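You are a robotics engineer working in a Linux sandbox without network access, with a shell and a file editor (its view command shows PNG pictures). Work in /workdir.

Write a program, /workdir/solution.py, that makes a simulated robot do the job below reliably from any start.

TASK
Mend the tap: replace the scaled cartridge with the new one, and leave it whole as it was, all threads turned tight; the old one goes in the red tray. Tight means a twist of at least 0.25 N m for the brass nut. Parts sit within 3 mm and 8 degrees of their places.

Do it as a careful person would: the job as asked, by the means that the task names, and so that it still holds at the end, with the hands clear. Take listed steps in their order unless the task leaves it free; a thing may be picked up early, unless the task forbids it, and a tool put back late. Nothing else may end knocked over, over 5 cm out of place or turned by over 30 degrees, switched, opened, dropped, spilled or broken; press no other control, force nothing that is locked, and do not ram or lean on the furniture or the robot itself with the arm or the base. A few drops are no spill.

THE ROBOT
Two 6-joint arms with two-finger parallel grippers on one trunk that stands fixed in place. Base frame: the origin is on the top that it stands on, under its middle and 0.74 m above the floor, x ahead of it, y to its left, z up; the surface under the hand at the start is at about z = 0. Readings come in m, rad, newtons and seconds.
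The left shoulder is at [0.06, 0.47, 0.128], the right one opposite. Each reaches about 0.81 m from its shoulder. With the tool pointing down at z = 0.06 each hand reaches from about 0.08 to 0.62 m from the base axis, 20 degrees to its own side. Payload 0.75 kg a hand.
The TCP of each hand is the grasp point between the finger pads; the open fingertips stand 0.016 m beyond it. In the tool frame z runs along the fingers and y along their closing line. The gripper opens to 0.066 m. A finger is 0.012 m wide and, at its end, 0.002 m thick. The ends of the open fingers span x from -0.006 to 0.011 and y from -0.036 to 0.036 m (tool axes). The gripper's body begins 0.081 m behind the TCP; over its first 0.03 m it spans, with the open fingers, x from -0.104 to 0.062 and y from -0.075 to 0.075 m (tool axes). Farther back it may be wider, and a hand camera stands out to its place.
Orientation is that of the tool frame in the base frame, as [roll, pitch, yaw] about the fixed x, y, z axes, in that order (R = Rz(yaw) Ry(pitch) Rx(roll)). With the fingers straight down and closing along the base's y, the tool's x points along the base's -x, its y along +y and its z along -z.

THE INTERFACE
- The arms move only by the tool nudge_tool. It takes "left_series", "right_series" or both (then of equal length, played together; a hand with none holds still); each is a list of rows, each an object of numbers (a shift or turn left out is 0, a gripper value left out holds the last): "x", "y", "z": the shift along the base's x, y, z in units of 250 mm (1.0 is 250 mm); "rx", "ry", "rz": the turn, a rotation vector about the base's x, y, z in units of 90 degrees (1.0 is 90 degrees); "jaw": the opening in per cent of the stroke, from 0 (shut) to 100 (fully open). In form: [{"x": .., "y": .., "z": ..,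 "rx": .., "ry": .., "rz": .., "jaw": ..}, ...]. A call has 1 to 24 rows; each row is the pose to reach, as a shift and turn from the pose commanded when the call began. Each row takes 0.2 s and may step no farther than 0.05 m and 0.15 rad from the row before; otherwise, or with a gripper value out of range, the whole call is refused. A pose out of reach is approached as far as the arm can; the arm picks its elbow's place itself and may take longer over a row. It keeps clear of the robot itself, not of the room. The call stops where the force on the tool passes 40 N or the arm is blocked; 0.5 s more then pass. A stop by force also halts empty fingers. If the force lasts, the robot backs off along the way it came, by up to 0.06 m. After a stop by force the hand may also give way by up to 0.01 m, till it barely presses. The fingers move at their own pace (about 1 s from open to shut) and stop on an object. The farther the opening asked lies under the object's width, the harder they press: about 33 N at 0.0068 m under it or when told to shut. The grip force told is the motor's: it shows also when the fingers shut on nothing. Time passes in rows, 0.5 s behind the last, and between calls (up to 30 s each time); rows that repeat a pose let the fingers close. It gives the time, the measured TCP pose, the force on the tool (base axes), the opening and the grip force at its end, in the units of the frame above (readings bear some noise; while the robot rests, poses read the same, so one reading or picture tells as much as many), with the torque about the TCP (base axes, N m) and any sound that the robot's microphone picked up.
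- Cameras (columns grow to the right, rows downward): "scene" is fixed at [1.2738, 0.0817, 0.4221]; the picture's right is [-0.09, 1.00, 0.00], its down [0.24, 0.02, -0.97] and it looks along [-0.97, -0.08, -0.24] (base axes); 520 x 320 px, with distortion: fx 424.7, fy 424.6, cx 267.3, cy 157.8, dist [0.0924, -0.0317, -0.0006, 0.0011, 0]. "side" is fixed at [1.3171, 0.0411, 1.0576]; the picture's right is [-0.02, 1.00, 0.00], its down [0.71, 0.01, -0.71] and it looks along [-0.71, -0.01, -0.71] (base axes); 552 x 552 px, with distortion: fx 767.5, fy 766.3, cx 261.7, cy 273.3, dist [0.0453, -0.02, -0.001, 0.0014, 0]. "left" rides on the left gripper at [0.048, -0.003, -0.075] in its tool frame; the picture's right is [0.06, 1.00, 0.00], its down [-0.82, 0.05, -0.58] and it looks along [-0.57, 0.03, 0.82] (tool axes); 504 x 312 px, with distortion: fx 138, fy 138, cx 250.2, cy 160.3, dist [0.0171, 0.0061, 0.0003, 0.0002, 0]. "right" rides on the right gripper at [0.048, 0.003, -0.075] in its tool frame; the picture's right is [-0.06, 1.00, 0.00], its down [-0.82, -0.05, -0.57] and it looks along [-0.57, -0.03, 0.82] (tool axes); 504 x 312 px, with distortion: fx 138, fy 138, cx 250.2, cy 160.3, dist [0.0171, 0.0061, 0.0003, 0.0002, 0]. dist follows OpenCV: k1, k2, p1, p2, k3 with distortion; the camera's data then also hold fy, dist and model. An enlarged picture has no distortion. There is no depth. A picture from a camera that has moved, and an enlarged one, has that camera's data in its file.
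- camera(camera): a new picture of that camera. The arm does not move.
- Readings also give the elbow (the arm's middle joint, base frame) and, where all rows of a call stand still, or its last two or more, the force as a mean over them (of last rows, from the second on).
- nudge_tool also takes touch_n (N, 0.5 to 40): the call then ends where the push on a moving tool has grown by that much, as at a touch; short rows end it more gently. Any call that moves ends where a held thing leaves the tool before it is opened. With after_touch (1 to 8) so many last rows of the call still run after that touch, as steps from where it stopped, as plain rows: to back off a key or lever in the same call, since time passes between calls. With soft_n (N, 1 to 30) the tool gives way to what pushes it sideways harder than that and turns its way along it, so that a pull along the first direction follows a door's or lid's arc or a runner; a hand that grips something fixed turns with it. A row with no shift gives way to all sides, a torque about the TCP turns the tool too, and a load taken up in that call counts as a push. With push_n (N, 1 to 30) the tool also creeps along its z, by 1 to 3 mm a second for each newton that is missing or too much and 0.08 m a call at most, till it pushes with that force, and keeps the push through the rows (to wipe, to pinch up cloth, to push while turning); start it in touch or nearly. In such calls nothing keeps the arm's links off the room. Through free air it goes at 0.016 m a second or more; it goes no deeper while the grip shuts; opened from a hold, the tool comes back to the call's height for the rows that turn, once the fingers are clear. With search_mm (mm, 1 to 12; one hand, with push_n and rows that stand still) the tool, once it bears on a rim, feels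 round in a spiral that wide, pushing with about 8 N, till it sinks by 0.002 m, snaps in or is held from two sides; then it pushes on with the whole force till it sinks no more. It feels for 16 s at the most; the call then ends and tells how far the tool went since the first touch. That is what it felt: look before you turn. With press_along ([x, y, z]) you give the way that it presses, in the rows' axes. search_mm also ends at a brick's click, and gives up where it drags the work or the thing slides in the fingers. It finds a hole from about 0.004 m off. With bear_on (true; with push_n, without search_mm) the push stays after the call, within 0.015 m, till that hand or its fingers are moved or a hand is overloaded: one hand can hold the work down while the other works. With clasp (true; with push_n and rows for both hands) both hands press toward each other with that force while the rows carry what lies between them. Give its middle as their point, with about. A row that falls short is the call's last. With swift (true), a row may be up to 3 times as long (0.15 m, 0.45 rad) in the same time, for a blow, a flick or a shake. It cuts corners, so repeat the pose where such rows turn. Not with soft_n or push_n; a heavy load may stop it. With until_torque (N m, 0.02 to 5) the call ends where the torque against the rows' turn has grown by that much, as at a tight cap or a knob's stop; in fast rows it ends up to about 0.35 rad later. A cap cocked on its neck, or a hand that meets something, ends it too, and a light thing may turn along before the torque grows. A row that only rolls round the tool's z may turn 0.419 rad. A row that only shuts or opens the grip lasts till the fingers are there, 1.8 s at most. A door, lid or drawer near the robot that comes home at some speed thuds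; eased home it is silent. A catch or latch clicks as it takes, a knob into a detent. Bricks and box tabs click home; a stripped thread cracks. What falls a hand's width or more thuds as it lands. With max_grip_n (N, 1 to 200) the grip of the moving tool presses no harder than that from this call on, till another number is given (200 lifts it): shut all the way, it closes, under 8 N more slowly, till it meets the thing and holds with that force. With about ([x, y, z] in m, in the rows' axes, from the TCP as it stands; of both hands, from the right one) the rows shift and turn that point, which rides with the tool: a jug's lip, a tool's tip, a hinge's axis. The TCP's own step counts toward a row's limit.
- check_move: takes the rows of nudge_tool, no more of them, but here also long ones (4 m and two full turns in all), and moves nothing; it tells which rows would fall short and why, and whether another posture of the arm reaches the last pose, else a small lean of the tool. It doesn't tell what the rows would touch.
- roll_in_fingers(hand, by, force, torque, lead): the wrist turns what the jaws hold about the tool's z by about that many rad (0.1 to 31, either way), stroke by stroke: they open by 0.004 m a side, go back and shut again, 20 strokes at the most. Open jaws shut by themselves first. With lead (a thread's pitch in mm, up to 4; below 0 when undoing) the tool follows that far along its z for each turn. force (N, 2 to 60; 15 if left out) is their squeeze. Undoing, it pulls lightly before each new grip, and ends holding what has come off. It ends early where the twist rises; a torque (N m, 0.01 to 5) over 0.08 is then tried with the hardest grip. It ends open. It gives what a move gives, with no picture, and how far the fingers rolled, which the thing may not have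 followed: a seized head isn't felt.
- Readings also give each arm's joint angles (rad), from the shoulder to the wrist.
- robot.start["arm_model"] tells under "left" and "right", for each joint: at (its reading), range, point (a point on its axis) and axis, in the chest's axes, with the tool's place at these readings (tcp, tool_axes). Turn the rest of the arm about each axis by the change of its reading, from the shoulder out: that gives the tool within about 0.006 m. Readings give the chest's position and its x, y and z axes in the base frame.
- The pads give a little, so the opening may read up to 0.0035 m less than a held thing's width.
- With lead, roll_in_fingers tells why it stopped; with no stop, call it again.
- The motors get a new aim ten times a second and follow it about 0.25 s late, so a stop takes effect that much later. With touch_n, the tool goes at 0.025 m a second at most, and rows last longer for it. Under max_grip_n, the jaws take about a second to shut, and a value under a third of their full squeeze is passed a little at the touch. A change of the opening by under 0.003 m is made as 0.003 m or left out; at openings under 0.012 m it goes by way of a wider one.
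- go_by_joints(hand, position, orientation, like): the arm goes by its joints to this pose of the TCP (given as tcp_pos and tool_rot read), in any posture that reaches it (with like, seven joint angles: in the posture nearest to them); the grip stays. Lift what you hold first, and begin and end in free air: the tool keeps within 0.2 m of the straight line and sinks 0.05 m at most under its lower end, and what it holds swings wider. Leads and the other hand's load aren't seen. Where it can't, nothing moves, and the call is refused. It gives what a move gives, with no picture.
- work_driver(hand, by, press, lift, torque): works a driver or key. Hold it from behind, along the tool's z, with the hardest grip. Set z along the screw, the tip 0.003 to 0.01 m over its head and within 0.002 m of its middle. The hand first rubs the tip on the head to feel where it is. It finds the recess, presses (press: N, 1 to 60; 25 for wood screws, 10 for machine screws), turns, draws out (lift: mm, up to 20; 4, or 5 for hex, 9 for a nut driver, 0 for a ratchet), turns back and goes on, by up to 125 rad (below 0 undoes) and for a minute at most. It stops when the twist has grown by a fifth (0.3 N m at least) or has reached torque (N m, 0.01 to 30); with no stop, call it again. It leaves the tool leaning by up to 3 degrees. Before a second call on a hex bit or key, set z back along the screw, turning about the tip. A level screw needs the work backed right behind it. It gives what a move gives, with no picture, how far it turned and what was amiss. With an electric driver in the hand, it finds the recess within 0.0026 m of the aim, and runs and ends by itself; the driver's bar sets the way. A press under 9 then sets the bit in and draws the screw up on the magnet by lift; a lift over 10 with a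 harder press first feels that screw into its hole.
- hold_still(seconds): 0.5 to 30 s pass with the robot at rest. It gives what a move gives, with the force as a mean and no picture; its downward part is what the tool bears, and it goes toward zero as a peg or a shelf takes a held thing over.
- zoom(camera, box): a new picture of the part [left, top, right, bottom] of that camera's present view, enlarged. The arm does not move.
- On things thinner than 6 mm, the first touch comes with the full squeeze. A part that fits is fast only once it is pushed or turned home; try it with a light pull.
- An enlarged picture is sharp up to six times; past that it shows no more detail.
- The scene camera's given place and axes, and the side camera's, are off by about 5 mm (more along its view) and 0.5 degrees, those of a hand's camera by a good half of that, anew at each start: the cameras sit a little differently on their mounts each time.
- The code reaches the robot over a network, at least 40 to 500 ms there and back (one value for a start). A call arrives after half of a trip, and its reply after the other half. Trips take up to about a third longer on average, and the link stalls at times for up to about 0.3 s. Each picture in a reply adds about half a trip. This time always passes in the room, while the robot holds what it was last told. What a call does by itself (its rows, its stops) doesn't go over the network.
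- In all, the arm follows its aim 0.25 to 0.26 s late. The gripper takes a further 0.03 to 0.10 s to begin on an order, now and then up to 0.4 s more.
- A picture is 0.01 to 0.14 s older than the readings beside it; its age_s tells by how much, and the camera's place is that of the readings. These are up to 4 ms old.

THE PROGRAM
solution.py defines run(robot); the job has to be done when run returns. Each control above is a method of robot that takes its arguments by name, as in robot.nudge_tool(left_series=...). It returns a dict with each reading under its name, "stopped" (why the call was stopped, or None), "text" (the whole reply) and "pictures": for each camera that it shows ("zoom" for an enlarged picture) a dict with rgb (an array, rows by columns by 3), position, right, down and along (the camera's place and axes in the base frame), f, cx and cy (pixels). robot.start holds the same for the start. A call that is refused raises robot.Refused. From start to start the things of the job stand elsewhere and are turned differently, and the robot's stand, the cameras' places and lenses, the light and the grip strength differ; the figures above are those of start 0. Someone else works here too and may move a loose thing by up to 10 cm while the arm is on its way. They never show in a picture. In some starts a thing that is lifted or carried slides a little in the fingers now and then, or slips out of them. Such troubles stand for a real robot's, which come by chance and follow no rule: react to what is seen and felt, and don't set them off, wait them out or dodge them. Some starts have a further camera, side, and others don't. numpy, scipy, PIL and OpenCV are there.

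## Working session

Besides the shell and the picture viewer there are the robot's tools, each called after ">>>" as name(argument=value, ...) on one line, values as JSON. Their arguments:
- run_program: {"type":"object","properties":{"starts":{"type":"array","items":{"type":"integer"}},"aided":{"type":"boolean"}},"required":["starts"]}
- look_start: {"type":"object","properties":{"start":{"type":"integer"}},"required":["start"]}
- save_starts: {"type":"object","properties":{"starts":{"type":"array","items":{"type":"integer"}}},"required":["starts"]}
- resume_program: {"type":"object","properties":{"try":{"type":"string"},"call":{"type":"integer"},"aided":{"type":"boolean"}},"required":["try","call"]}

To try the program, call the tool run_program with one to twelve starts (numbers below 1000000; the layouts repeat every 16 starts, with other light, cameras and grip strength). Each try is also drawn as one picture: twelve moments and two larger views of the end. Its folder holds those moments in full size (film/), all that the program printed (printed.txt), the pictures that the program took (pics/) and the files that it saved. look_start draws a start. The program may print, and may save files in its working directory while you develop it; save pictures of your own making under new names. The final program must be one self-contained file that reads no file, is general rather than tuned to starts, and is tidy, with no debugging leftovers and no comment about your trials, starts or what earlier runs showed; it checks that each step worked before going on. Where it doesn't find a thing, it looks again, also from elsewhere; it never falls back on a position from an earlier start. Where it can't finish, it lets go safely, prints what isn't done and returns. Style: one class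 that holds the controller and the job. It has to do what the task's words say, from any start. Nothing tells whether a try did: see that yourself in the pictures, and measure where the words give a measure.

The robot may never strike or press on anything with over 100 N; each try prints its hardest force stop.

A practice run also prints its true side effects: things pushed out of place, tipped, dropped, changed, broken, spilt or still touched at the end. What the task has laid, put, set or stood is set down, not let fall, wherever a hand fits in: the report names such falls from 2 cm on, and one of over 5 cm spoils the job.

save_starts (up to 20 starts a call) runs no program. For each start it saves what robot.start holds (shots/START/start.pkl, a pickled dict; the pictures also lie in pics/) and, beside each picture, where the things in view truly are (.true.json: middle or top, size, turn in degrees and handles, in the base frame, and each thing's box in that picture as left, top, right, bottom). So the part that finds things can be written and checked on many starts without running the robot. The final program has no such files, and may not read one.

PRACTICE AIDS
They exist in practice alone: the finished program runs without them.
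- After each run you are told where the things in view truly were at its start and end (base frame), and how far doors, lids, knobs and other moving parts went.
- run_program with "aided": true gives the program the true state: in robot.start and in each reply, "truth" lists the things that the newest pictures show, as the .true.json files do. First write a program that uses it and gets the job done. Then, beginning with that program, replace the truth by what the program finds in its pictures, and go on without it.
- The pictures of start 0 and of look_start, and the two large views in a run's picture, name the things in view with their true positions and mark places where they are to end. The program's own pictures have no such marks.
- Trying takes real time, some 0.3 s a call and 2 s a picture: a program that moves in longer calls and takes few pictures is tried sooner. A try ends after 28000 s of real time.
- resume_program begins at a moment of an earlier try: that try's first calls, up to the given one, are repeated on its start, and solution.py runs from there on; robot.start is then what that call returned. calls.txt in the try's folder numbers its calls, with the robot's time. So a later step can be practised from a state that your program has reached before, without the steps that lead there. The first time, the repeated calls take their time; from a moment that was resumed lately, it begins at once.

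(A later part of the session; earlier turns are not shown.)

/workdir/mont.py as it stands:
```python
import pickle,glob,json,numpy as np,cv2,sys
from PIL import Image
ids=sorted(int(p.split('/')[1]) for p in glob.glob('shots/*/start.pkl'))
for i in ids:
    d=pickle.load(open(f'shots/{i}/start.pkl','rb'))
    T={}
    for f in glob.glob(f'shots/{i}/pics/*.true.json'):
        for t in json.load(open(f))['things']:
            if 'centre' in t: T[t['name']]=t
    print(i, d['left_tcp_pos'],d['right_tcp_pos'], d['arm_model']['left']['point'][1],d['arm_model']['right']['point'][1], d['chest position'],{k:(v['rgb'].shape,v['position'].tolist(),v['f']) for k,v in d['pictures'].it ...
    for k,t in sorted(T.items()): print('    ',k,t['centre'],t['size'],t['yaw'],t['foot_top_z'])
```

View /workdir/v/m_scene.png

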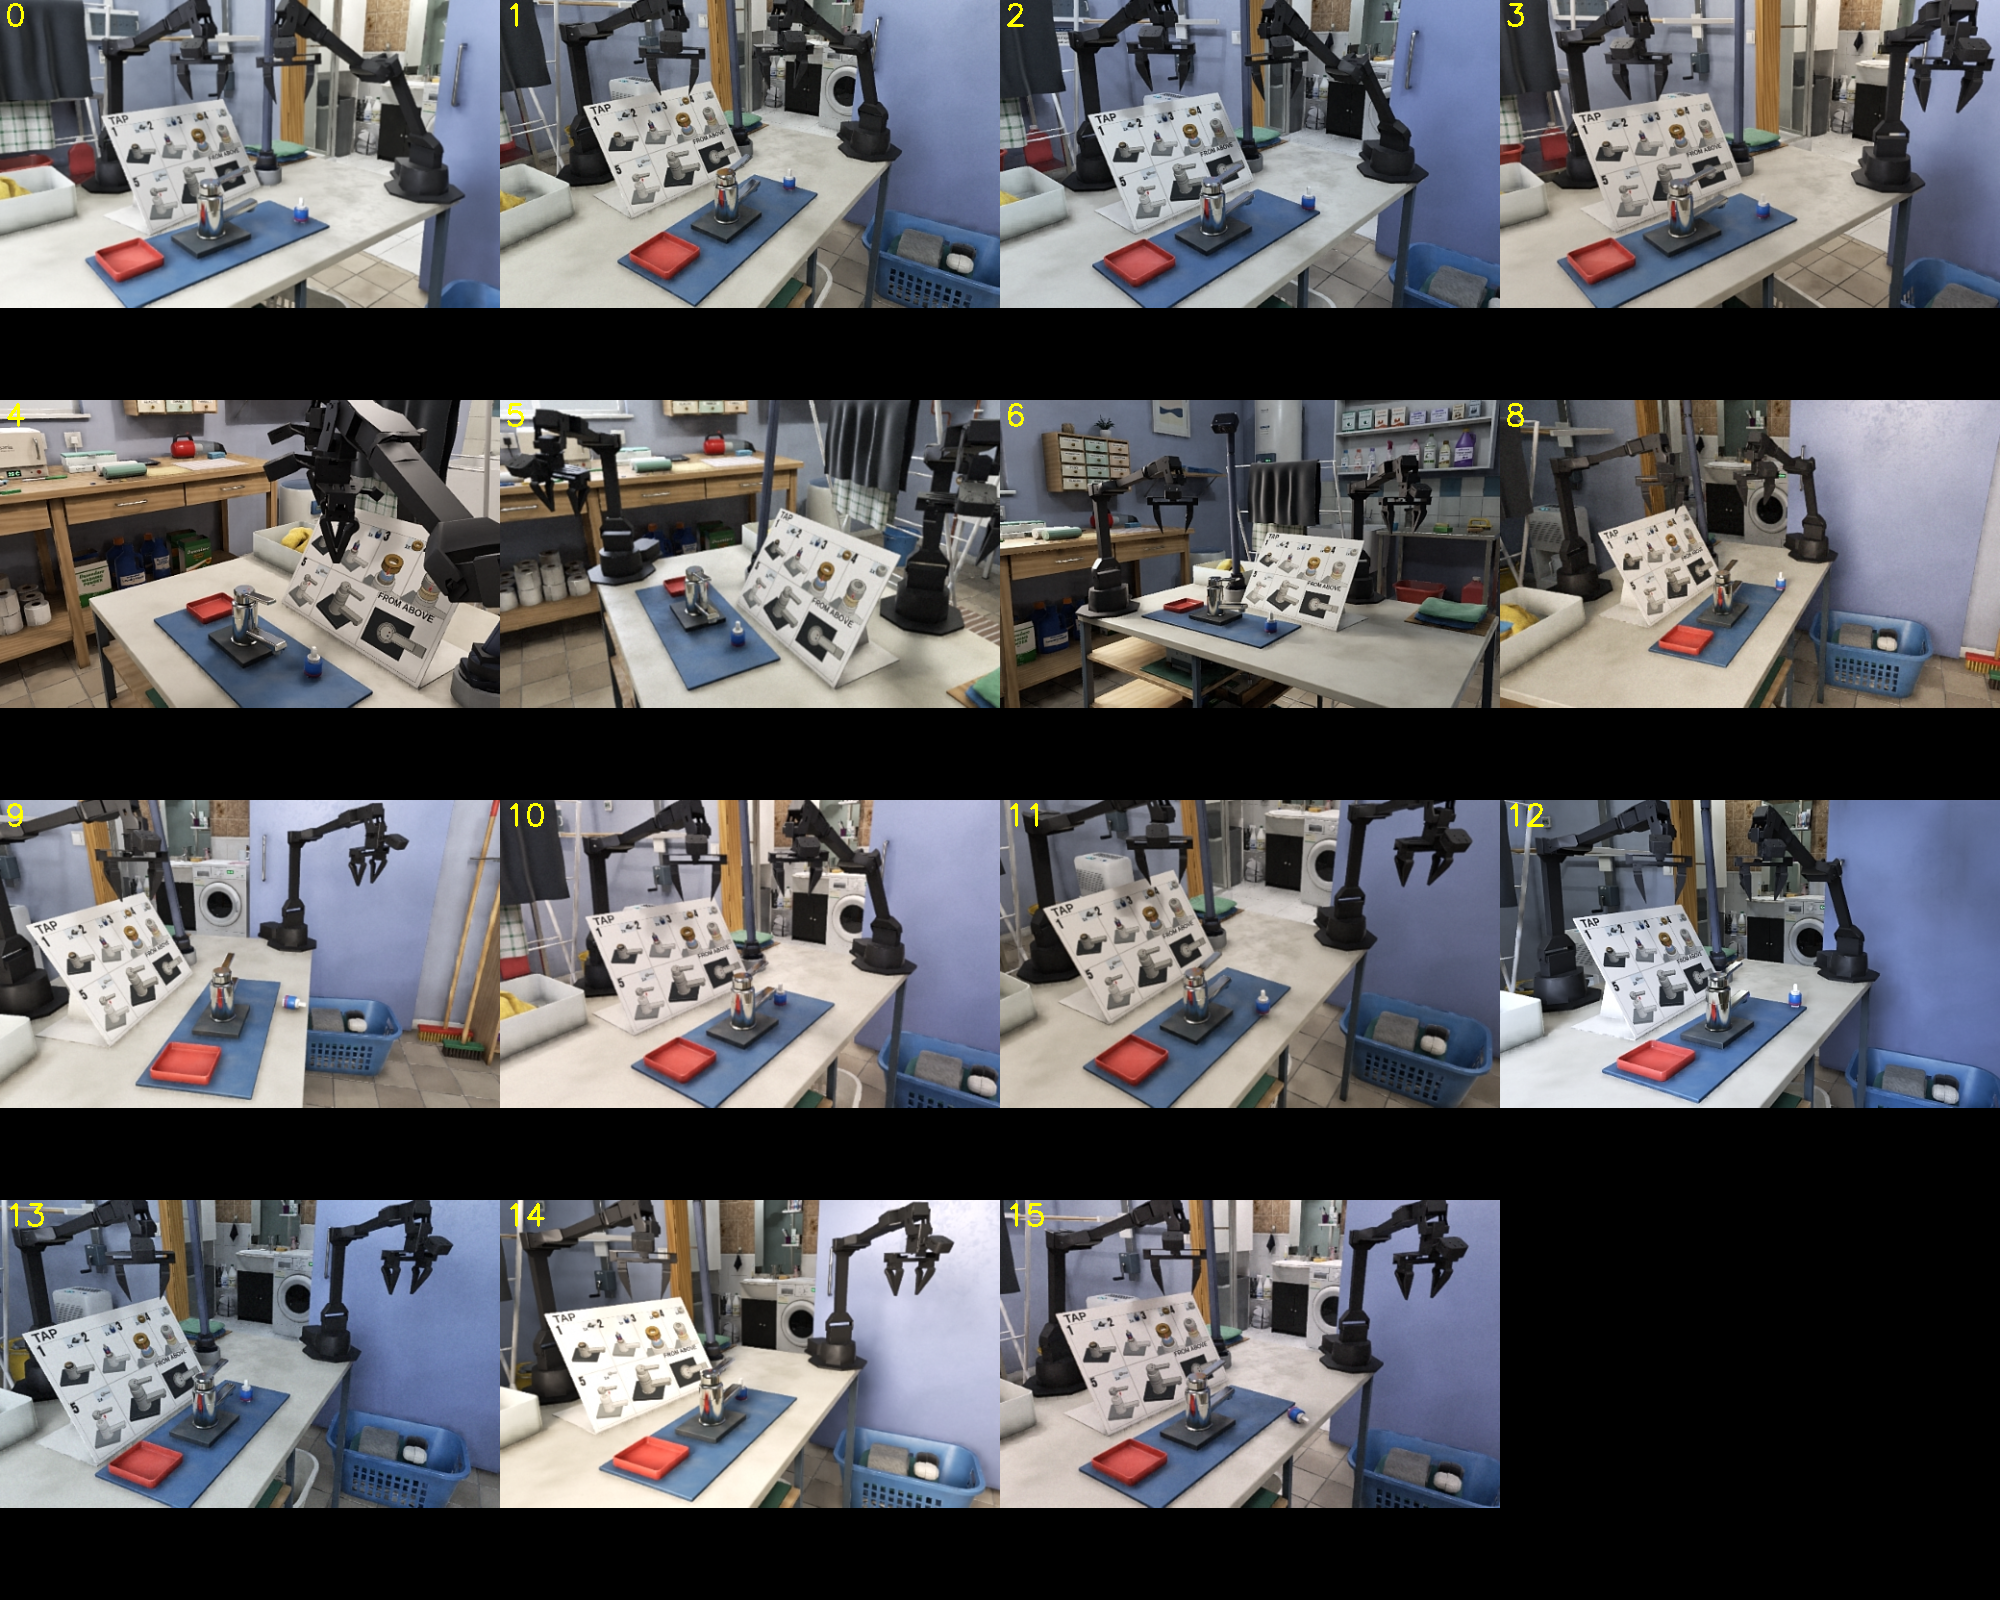

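View /workdir/v/m_side.png

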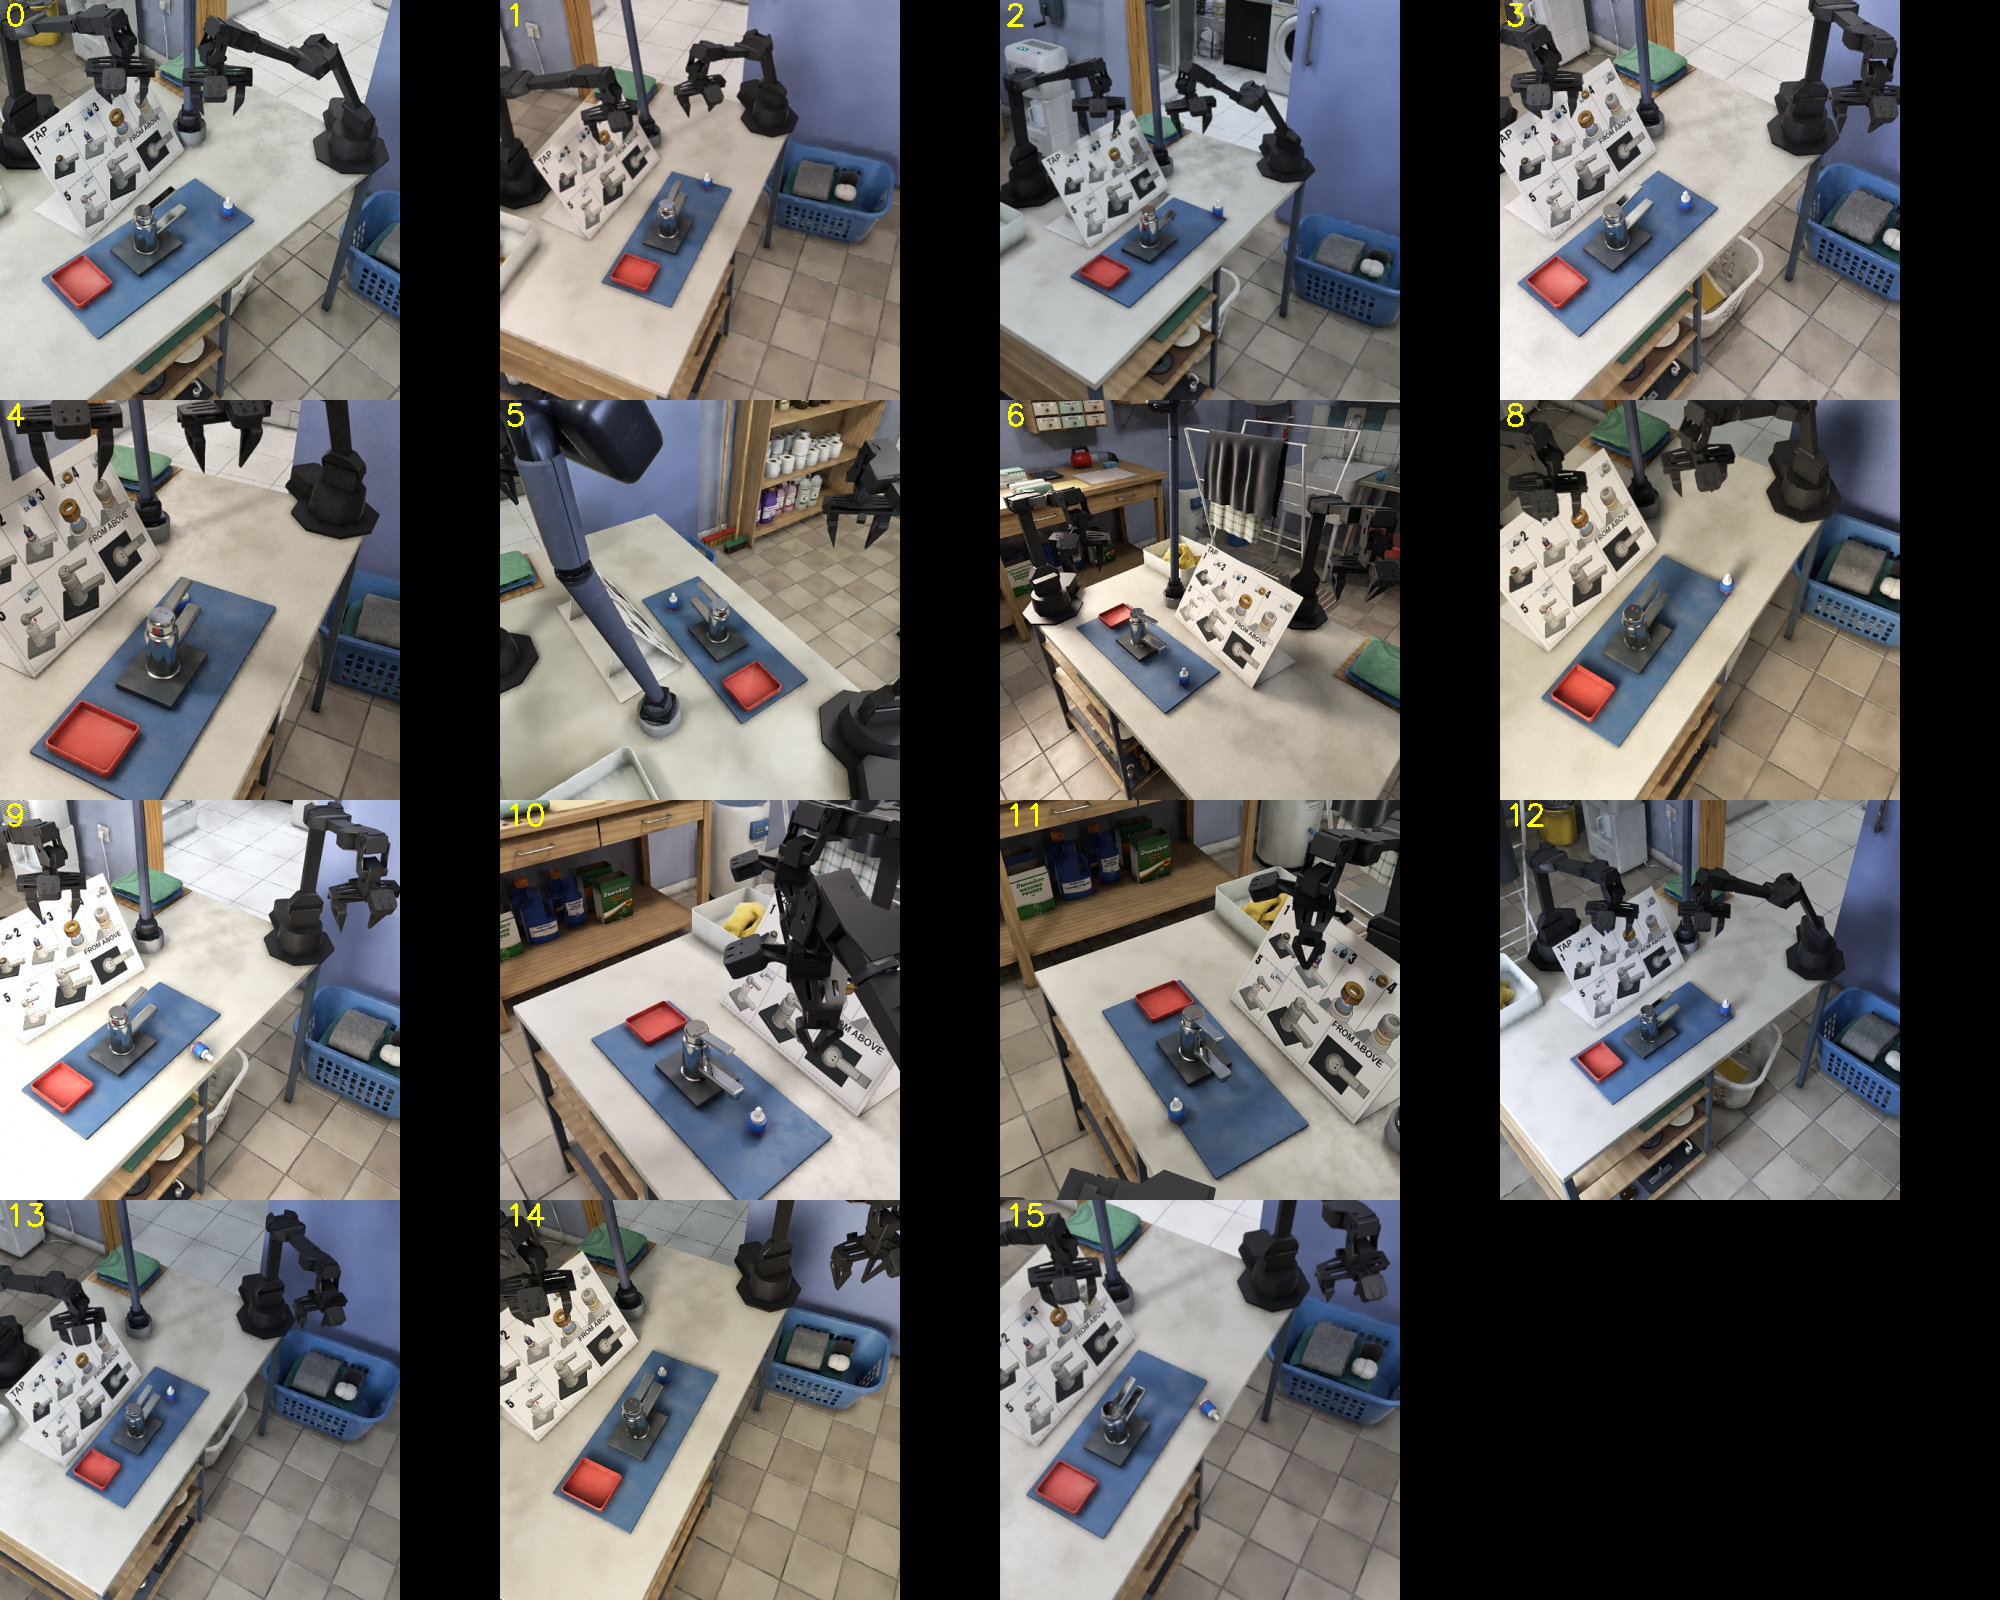

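```bash
cd /workdir; cat > solution.py <<'E'
import numpy as np
def proj(c,p):
    d=np.array(p)-c['position']; z=d@c['along']
    return c['cx']+c['f']*(d@c['right'])/z, c['cy']+c['f']*(d@c['down'])/z
def run(robot):
    s=robot.start
    print([a for a in dir(robot) if not a.startswith('_')])
    r=robot.zoom(camera='scene',box=[100,90,280,250])
    print(r['text']); print({k:(v if k!='rgb' else v.shape) for k,v in r['pictures']['zoom'].items()})
    for b in ([105,110,195,180],[170,100,260,170],[125,165,215,235],[190,150,280,220],[175,165,275,275],[285,195,345,245]):
        robot.zoom(camera='scene',box=b)
    for b in ([30,140,150,260],[130,100,250,220],[80,200,200,320],[160,160,260,260],[150,245,275,385],[290,260,340,310]):
        robot.zoom(camera='side',box=b)
E
```

```text
(no output)
```

>>> run_program(starts=[0])

```text
start 0: the program ran to its end; ended at 9 s after 13 calls; force stops 0; side effects: none; picture: runs/002_start0/film.png
truly, at the start (base frame, m): new cartridge middle [0.331, 0.107, 0.039], turned 154.0 degrees; cover dome middle [0.453, -0.092, 0.104], turned 135.0 degrees; tap lever middle [0.427, -0.066, 0.14], turned 135.0 degrees; red tray top [0.559, -0.233, 0.012], turned 135.0 degrees; tap leaflet middle [0.196, -0.208, 0.133], turned 148.0 degrees; tap body middle [0.433, -0.072, 0.054], turned 135.0 degrees; blue work mat middle [0.445, -0.078, 0.004], turned 135.0 degrees; red tray middle [0.559, -0.233, 0.018], turned 135.0 degrees
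truly, at the end (base frame, m): new cartridge middle [0.331, 0.107, 0.039], turned 154.0 degrees; cover dome middle [0.453, -0.092, 0.104], turned 135.0 degrees; tap lever middle [0.427, -0.066, 0.14], turned 135.0 degrees; red tray top [0.559, -0.233, 0.012], turned 135.0 degrees; tap leaflet middle [0.196, -0.208, 0.133], turned 148.0 degrees; tap body middle [0.433, -0.072, 0.054], turned 135.0 degrees; blue work mat middle [0.445, -0.078, 0.004], turned 135.0 degrees; red tray middle [0.559, -0.233, 0.018], turned 135.0 degrees
['Refused', 'start']
2.01 times; it has an f, cx and cy of its own
{'position': array([1.2738, 0.0817, 0.4221]), 'right': array([-0.0875,  0.9962,  0.    ]), 'down': array([ 0.2428,  0.0213, -0.9698]), 'along': array([-0.9661, -0.0849, -0.2437]), 'f': 854.8, 'cx': 413.5, 'cy': 136.0, 'age_s': 0.093, 'rgb': (321, 520, 3)}
```

```bash
cd /workdir; ls -R runs/002_start0; cat runs/002_start0/calls.txt; cat > grid.py <<'E'
import sys,cv2,numpy as np,os
# usage: grid.py out cols scale files...
out,cols,sc=sys.argv[1],int(sys.argv[2]),float(sys.argv[3])
ims=[]
for f in sys.argv[4:]:
    im=cv2.imread(f); im=cv2.resize(im,None,fx=sc,fy=sc,interpolation=cv2.INTER_CUBIC if sc>1 else cv2.INTER_AREA)
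    cv2.putText(im,os.path.basename(f)[:-4],(3,14),0,0.5,(0,255,255),1); ims.append(im)
H=max(i.shape[0] for i in ims); W=max(i.shape[1] for i in ims)
ims=[np.pad(i,((0,H-i.shape[0]),(0,W-i.shape[1]),(0,0))) for i in ims]
while len(ims)%cols: ims.append(ims[0]*0)
cv2.imwrite(out,np.vstack([np.hstack(ims[i:i+cols]) for i in range(0,len(ims),cols)]))
E
python3 grid.py v/a.png 2 1.5 $(ls runs/002_start0/pics/*zoom*.png | sed -n 2,7p);python3 grid.py v/b.png 3 1.1 $(ls runs/002_start0/pics/*zoom*.png | sed -n 8,13p)
```

```text
runs/002_start0:
calls.txt
film
film.png
pics
printed.txt
solution.py

runs/002_start0/film:
00_0s.png
01_0s.png
02_0s.png
03_6s.png
04_6s.png
05_6s.png
06_6s.png
07_6s.png
08_6s.png
09_9s.png
10_9s.png
11_9s.png

runs/002_start0/pics:
000_left.json
000_left.png
000_right.json
000_right.png
000_scene.json
000_scene.png
000_side.json
000_side.png
001_zoom.json
001_zoom.png
002_zoom.json
002_zoom.png
003_zoom.json
003_zoom.png
004_zoom.json
004_zoom.png
005_zoom.json
005_zoom.png
006_zoom.json
006_zoom.png
007_zoom.json
007_zoom.png
008_zoom.json
008_zoom.png
009_zoom.json
009_zoom.png
011_zoom.json
011_zoom.png
012_zoom.json
012_zoom.png
013_zoom.json
013_zoom.png
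014_zoom.json
014_zoom.png
1 0.3 s zoom
2 0.9 s zoom
3 1.6 s zoom
4 2.3 s zoom
5 2.9 s zoom
6 3.5 s zoom
7 4.2 s zoom
8 4.9 s zoom
9 5.6 s zoom
10 6.3 s zoom
11 7.0 s zoom
12 7.7 s zoom
13 8.4 s zoom
```

View /workdir/v/a.png

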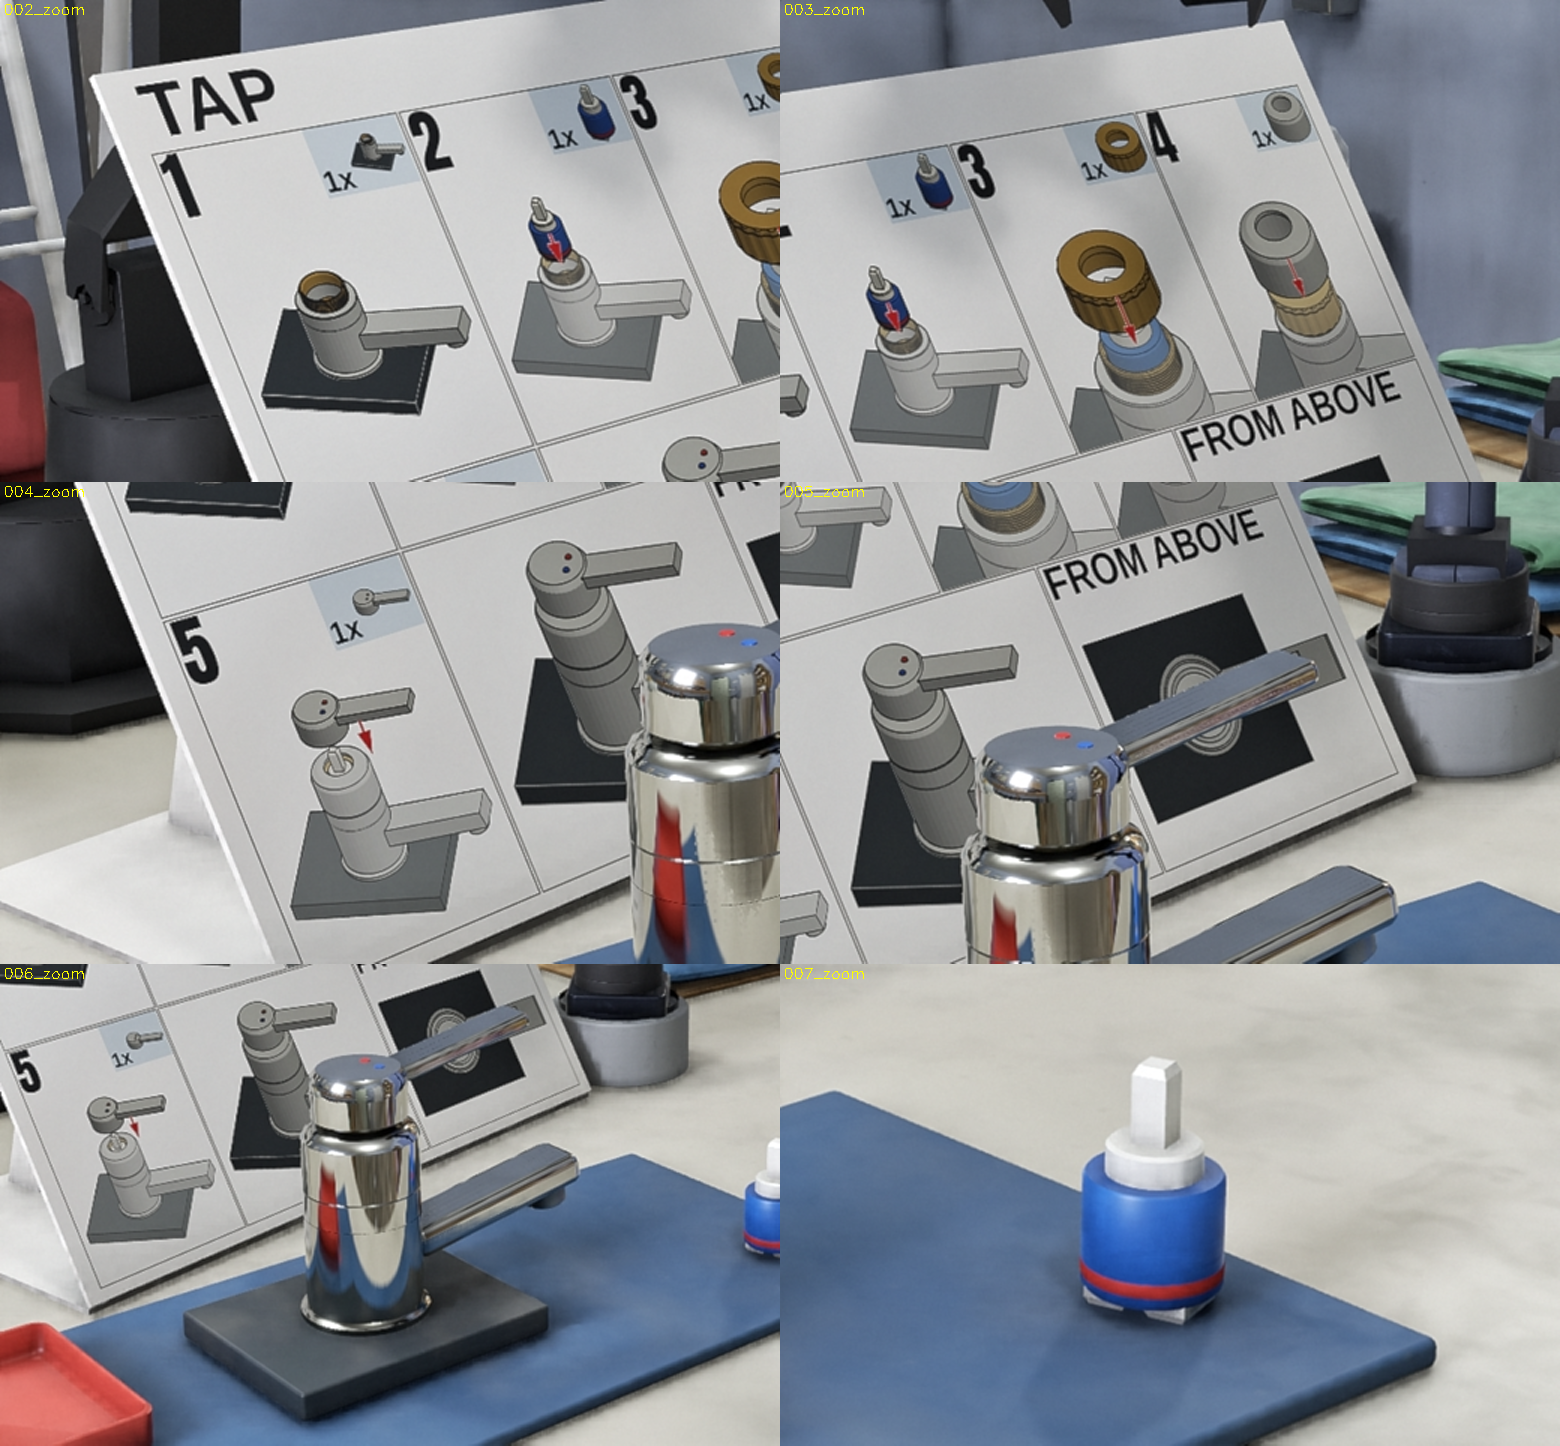

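View /workdir/v/b.png

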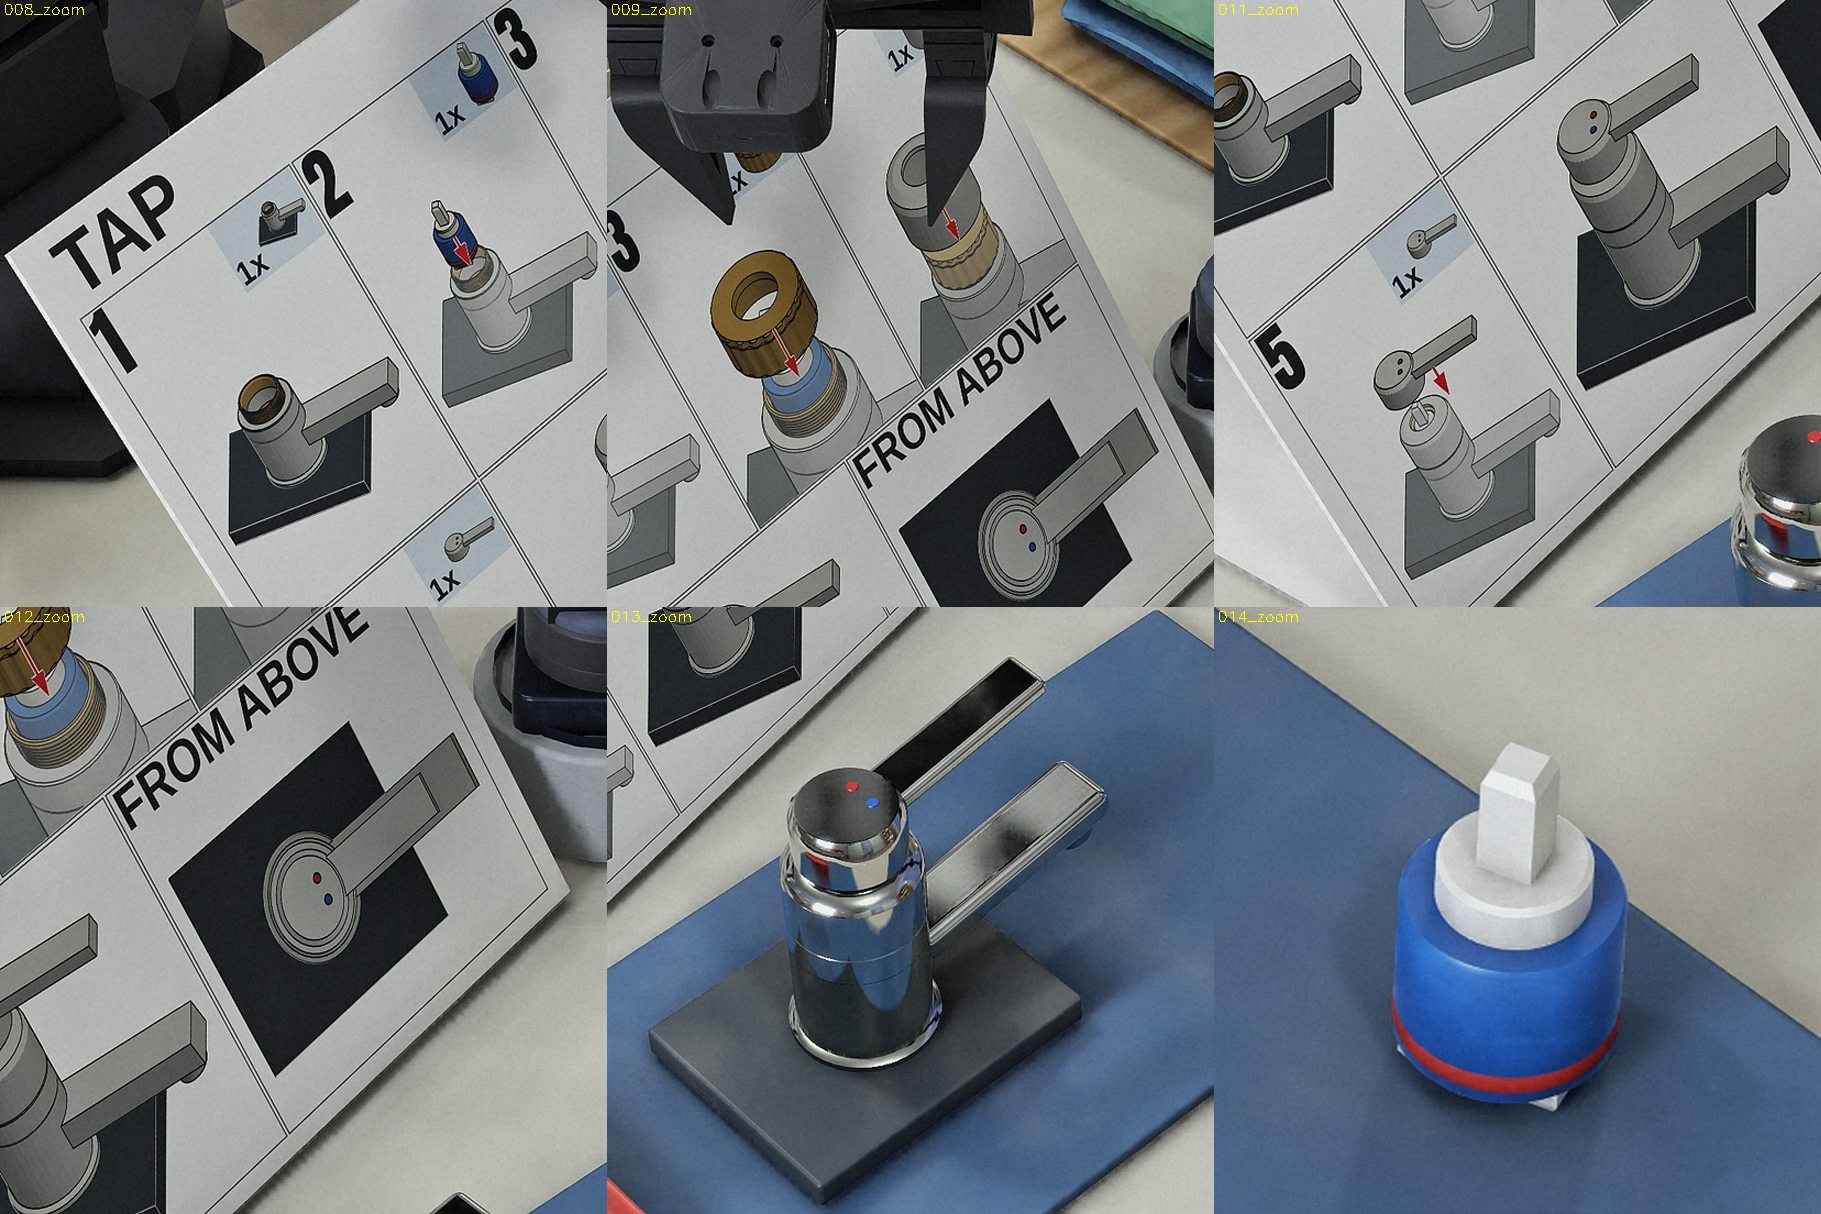

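>>> save_starts(starts=[16,17,20,21,22,23,25,31,39,55,37,41])

```text
shots/16: start.pkl, pics/000_scene.true.json, pics/000_right.true.json, pics/000_left.true.json, pics/000_side.true.json
shots/17: start.pkl, pics/000_scene.true.json, pics/000_right.true.json, pics/000_left.true.json, pics/000_side.true.json
shots/20: start.pkl, pics/000_scene.true.json, pics/000_right.true.json, pics/000_left.true.json, pics/000_side.true.json
shots/21: start.pkl, pics/000_scene.true.json, pics/000_right.true.json, pics/000_left.true.json, pics/000_side.true.json
shots/22: start.pkl, pics/000_scene.true.json, pics/000_right.true.json, pics/000_left.true.json, pics/000_side.true.json
shots/23: start.pkl, pics/000_scene.true.json, pics/000_right.true.json, pics/000_left.true.json, pics/000_side.true.json
shots/25: start.pkl, pics/000_scene.true.json, pics/000_right.true.json, pics/000_left.true.json, pics/000_side.true.json
shots/31: start.pkl, pics/000_scene.true.json, pics/000_right.true.json, pics/000_left.true.json, pics/000_side.true.json
shots/39: start.pkl, pics/000_scene.true.json, pics/000_right.true.json, pics/000_left.true.json, pics/000_side.true.json
shots/55: start.pkl, pics/000_scene.true.json, pics/000_right.true.json, pics/000_left.true.json, pics/000_side.true.json
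shots/37: start.pkl, pics/000_scene.true.json, pics/000_right.true.json, pics/000_left.true.json, pics/000_side.true.json
shots/41: start.pkl, pics/000_scene.true.json, pics/000_right.true.json, pics/000_left.true.json, pics/000_side.true.json
```

```bash
cd /workdir; python3 mont.py | awk '/^[0-9]/{p=($1>15)} p' | grep -v -e "blue work" -e "tap lever" -e "tap body" | cut -c1-260
cat > solution.py <<'E'
import numpy as np, os, time
from scipy.spatial.transform import Rotation as Ro
def rows(d,rv,n,jaw=None):
    out=[]
    for i in range(1,n+1):
        s=i/n
        r=dict(x=d[0]*s/.25,y=d[1]*s/.25,z=d[2]*s/.25,rx=rv[0]*s/(np.pi/2),ry=rv[1]*s/(np.pi/2),rz=rv[2]*s/(np.pi/2))
        if jaw is not None: r['jaw']=jaw
        out.append(r)
    return out
def run(robot):
    print(os.getcwd(), os.path.exists('/workdir/mont.py'))
    s=robot.start
    print(s.get('truth'))
    r=robot.check_move(right_series=rows([0.19,0.04,-0.05],[0,0,0.8],3)+rows([0.196,0.043,-0.13],[0,0,0.8],1)+rows([0.196,0.043,-0.15],[0,0,0.8],1)+rows([0.196,0.043,-0.17],[0,0,0.8],1))
    print(r)
    t=time.time()
    r=robot.nudge_tool(right_series=rows([0.1,0.0,-0.03],[0,0,0.77],10))
    print(time.time()-t, r['text'], list(r['pictures']), list(r))
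    r=robot.nudge_tool(right_series=rows([0.04,0.0,-0.06],[0,0,0],10))
    print(r['text'], list(r['pictures']))
    r=robot.camera(camera='right')
    print(r['text'], list(r['pictures']), list(r))
    r=robot.hold_still(seconds=1)
    print(r['text'], list(r['pictures']))
    r=robot.camera(camera='side')
    r=robot.camera(camera='scene')
E
```

```text
16 [0.283, 0.0656, 0.308] [0.2556, -0.1378, 0.3335] [0.06, 0.47, 0.0] [0.06, -0.47, 0.0] [-0.0001, 0.0002, 0.128] {'scene': ((320, 520, 3), [1.2622, -0.1394, 0.4709], 407.7), 'side': ((552, 552, 3), [1.8039, -0.0483, 1.0875], 767.5)}
     cover dome [0.453, -0.092, 0.104] [0.056, 0.056, 0.032] 135.0 [0.088, 0.12]
     new cartridge [0.331, 0.107, 0.039] [0.035, 0.035, 0.062] 154.0 [0.008, 0.07]
     tap leaflet [0.196, -0.208, 0.133] [0.42, 0.193, 0.265] 148.0 [0.0, 0.265]
17 [0.2773, 0.087, 0.3086] [0.2897, -0.2041, 0.3097] [0.06, 0.47, 0.0] [0.06, -0.47, 0.0] [-0.0001, -0.0001, 0.1281] {'scene': ((320, 520, 3), [1.1891, -0.3738, 0.4025], 375.7), 'side': ((552, 552, 3), [0.393, 0.6226, 0.6779], 612.3)}
     cover dome [0.453, -0.092, 0.104] [0.056, 0.056, 0.032] 135.0 [0.088, 0.12]
     new cartridge [0.308, 0.102, 0.039] [0.035, 0.035, 0.062] -44.0 [0.008, 0.07]
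     red tray [0.559, -0.233, 0.018] [0.095, 0.115, 0.02] 135.0 [0.008, 0.028]
     tap leaflet [0.172, -0.22, 0.133] [0.42, 0.193, 0.265] 129.0 [0.0, 0.265]
20 [0.282, 0.0682, 0.3077] [0.287, -0.2083, 0.3094] [0.06, 0.47, 0.0] [0.06, -0.47, 0.0] [0.0, -0.0001, 0.1279] {'scene': ((320, 520, 3), [1.2489, -0.1991, 0.3716], 392.0), 'side': ((552, 552, 3), [1.2501, -0.2068, 1.0723], 767.5)}
     cover dome [0.453, -0.092, 0.104] [0.056, 0.056, 0.032] 135.0 [0.088, 0.12]
     new cartridge [0.303, -0.01, 0.039] [0.035, 0.035, 0.062] 111.0 [0.008, 0.07]
     red tray [0.559, -0.233, 0.018] [0.095, 0.115, 0.02] 135.0 [0.008, 0.028]
     tap leaflet [0.179, -0.222, 0.133] [0.42, 0.193, 0.265] 132.0 [0.0, 0.265]
21 [0.3972, 0.4705, 0.3057] [0.3036, -0.2876, 0.3101] [0.06, 0.47, 0.0] [0.06, -0.47, 0.0] [0.0001, -0.0, 0.128] {'scene': ((320, 520, 3), [1.207, 0.1213, 0.4769], 422.2), 'side': ((552, 552, 3), [0.793, 0.4068, 0.9155], 739.3)}
     cover dome [0.262, -0.099, 0.104] [0.056, 0.056, 0.032] 45.0 [0.088, 0.12]
     folded t-shirt [0.365, 0.667, 0.015] [0.189, 0.229, 0.021] 44.0 [0.003, 0.027]
     new cartridge [0.356, 0.052, 0.039] [0.035, 0.035, 0.062] 97.0 [0.008, 0.07]
     pile board [0.366, 0.666, 0.003] [0.224, 0.244, 0.005] 45.0 [0.0, 0.005]
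     red tray [0.12, -0.205, 0.018] [0.095, 0.115, 0.02] 45.0 [0.008, 0.028]
     tap leaflet [0.226, 0.195, 0.133] [0.42, 0.193, 0.265] 49.0 [0.0, 0.265]
22 [0.397, 0.4703, 0.3046] [0.3031, -0.2887, 0.3097] [0.06, 0.47, 0.0] [0.06, -0.47, 0.0] [0.0001, -0.0, 0.128] {'scene': ((320, 520, 3), [1.231, 0.1355, 0.3742], 420.0), 'side': ((552, 552, 3), [1.1674, 0.1911, 1.1656], 648.8)}
     cover dome [0.262, -0.099, 0.104] [0.056, 0.056, 0.032] 45.0 [0.088, 0.12]
     folded t-shirt [0.365, 0.667, 0.015] [0.189, 0.229, 0.021] 44.0 [0.003, 0.027]
     new cartridge [0.426, 0.055, 0.039] [0.035, 0.035, 0.062] 103.0 [0.008, 0.07]
     pile board [0.366, 0.666, 0.003] [0.224, 0.244, 0.005] 45.0 [0.0, 0.005]
     red tray [0.12, -0.205, 0.018] [0.095, 0.115, 0.02] 45.0 [0.008, 0.028]
     tap leaflet [0.21, 0.204, 0.133] [0.42, 0.193, 0.265] 36.0 [0.0, 0.265]
23 [0.2819, 0.0703, 0.308] [0.3121, -0.1679, 0.3092] [0.06, 0.47, 0.0] [0.06, -0.47, 0.0] [0.0, 0.0003, 0.128] {'scene': ((320, 520, 3), [0.3657, 0.7664, 0.491], 424.7), 'side': ((552, 552, 3), [1.8235, -0.2712, 1.0826], 767.5)}
     cover dome [0.453, -0.092, 0.104] [0.056, 0.056, 0.032] 135.0 [0.088, 0.12]
     new cartridge [0.408, 0.084, 0.039] [0.035, 0.035, 0.062] 116.0 [0.008, 0.07]
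     red tray [0.559, -0.233, 0.018] [0.095, 0.115, 0.02] 135.0 [0.008, 0.028]
     tap leaflet [0.205, -0.2, 0.133] [0.42, 0.193, 0.265] 135.0 [0.0, 0.265]
25 [0.2772, 0.087, 0.3088] [0.3301, -0.2578, 0.3097] [0.06, 0.47, 0.0] [0.06, -0.47, 0.0] [0.0001, -0.0002, 0.1279] {'scene': ((320, 520, 3), [1.42, -0.6346, 0.6512], 424.7), 'side': ((552, 552, 3), [1.1649, -0.2516, 1.1823], 767.5)}
     cover dome [0.453, -0.092, 0.104] [0.056, 0.056, 0.032] 135.0 [0.088, 0.12]
     new cartridge [0.491, 0.108, 0.017] [0.035, 0.035, 0.062] 127.0 [-0.003, 0.038]
     red tray [0.559, -0.233, 0.018] [0.095, 0.115, 0.02] 135.0 [0.008, 0.028]
     tap leaflet [0.19, -0.234, 0.133] [0.42, 0.193, 0.265] 131.0 [0.0, 0.265]
31 [0.283, 0.0645, 0.3075] [0.3058, -0.1787, 0.3092] [0.06, 0.47, 0.0] [0.06, -0.47, 0.0] [-0.0002, 0.0001, 0.1279] {'scene': ((320, 520, 3), [1.218, -0.4249, 0.4185], 393.9), 'side': ((552, 552, 3), [1.3417, -0.1336, 1.0737], 767.5)}
     cover dome [0.453, -0.092, 0.104] [0.056, 0.056, 0.032] 135.0 [0.088, 0.12]
     new cartridge [0.448, 0.154, 0.017] [0.035, 0.035, 0.062] -68.0 [-0.003, 0.038]
     red tray [0.559, -0.233, 0.018] [0.095, 0.115, 0.02] 135.0 [0.008, 0.028]
     tap leaflet [0.212, -0.2, 0.133] [0.42, 0.193, 0.265] 131.0 [0.0, 0.265]
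37 [0.3969, 0.4708, 0.3046] [0.2808, -0.2151, 0.3093] [0.06, 0.47, 0.0] [0.06, -0.47, 0.0] [-0.0001, -0.0001, 0.1281] {'scene': ((320, 520, 3), [1.179, 0.0854, 0.5686], 419.1), 'side': ((552, 552, 3), [1.6346, 0.1356, 1.2589], 767.5)}
     cover dome [0.262, -0.099, 0.104] [0.056, 0.056, 0.032] 45.0 [0.088, 0.12]
     folded t-shirt [0.365, 0.667, 0.015] [0.189, 0.229, 0.021] 44.0 [0.003, 0.027]
     new cartridge [0.356, 0.052, 0.039] [0.035, 0.035, 0.062] 97.0 [0.008, 0.07]
     pile board [0.366, 0.666, 0.003] [0.224, 0.244, 0.005] 45.0 [0.0, 0.005]
     red tray [0.12, -0.205, 0.018] [0.095, 0.115, 0.02] 45.0 [0.008, 0.028]
     tap leaflet [0.226, 0.195, 0.133] [0.42, 0.193, 0.265] 49.0 [0.0, 0.265]
39 [0.2782, 0.0845, 0.3082] [0.3056, -0.1788, 0.3094] [0.06, 0.47, 0.0] [0.06, -0.47, 0.0] [0.0, -0.0001, 0.128] {'scene': ((320, 520, 3), [1.5602, -0.2803, 0.6907], 424.7), 'side': ((552, 552, 3), [1.1984, -0.1512, 1.1783], 767.5)}
     cover dome [0.453, -0.092, 0.104] [0.056, 0.056, 0.032] 135.0 [0.088, 0.12]
     new cartridge [0.408, 0.084, 0.039] [0.035, 0.035, 0.062] 116.0 [0.008, 0.07]
     red tray [0.559, -0.233, 0.018] [0.095, 0.115, 0.02] 135.0 [0.008, 0.028]
     tap leaflet [0.205, -0.2, 0.133] [0.42, 0.193, 0.265] 135.0 [0.0, 0.265]
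41 [0.2843, 0.059, 0.308] [0.3004, -0.1889, 0.339] [0.06, 0.47, 0.0] [0.06, -0.47, 0.0] [0.0001, 0.0001, 0.128] {'scene': ((320, 520, 3), [1.2802, -0.2392, 0.4762], 411.3), 'side': ((552, 552, 3), [1.1455, -0.3205, 1.1908], 767.5)}
     cover dome [0.453, -0.092, 0.104] [0.056, 0.056, 0.032] 135.0 [0.088, 0.12]
     new cartridge [0.491, 0.108, 0.017] [0.035, 0.035, 0.062] 127.0 [-0.003, 0.038]
     red tray [0.559, -0.233, 0.018] [0.095, 0.115, 0.02] 135.0 [0.008, 0.028]
     tap leaflet [0.186, -0.24, 0.133] [0.42, 0.193, 0.265] 130.0 [0.0, 0.265]
55 [0.3973, 0.4708, 0.3059] [0.2795, -0.217, 0.3096] [0.06, 0.47, 0.0] [0.06, -0.47, 0.0] [0.0, -0.0, 0.1281] {'scene': ((320, 520, 3), [1.2313, -0.1576, 0.5507], 398.2), 'side': ((552, 552, 3), [0.3257, 0.5948, 0.9141], 765.7)}
     cover dome [0.453, -0.092, 0.104] [0.056, 0.056, 0.032] 135.0 [0.088, 0.12]
     new cartridge [0.408, 0.084, 0.039] [0.035, 0.035, 0.062] 116.0 [0.008, 0.07]
     red tray [0.559, -0.233, 0.018] [0.095, 0.115, 0.02] 135.0 [0.008, 0.028]
     tap leaflet [0.205, -0.201, 0.133] [0.42, 0.193, 0.265] 135.0 [0.0, 0.265]
```

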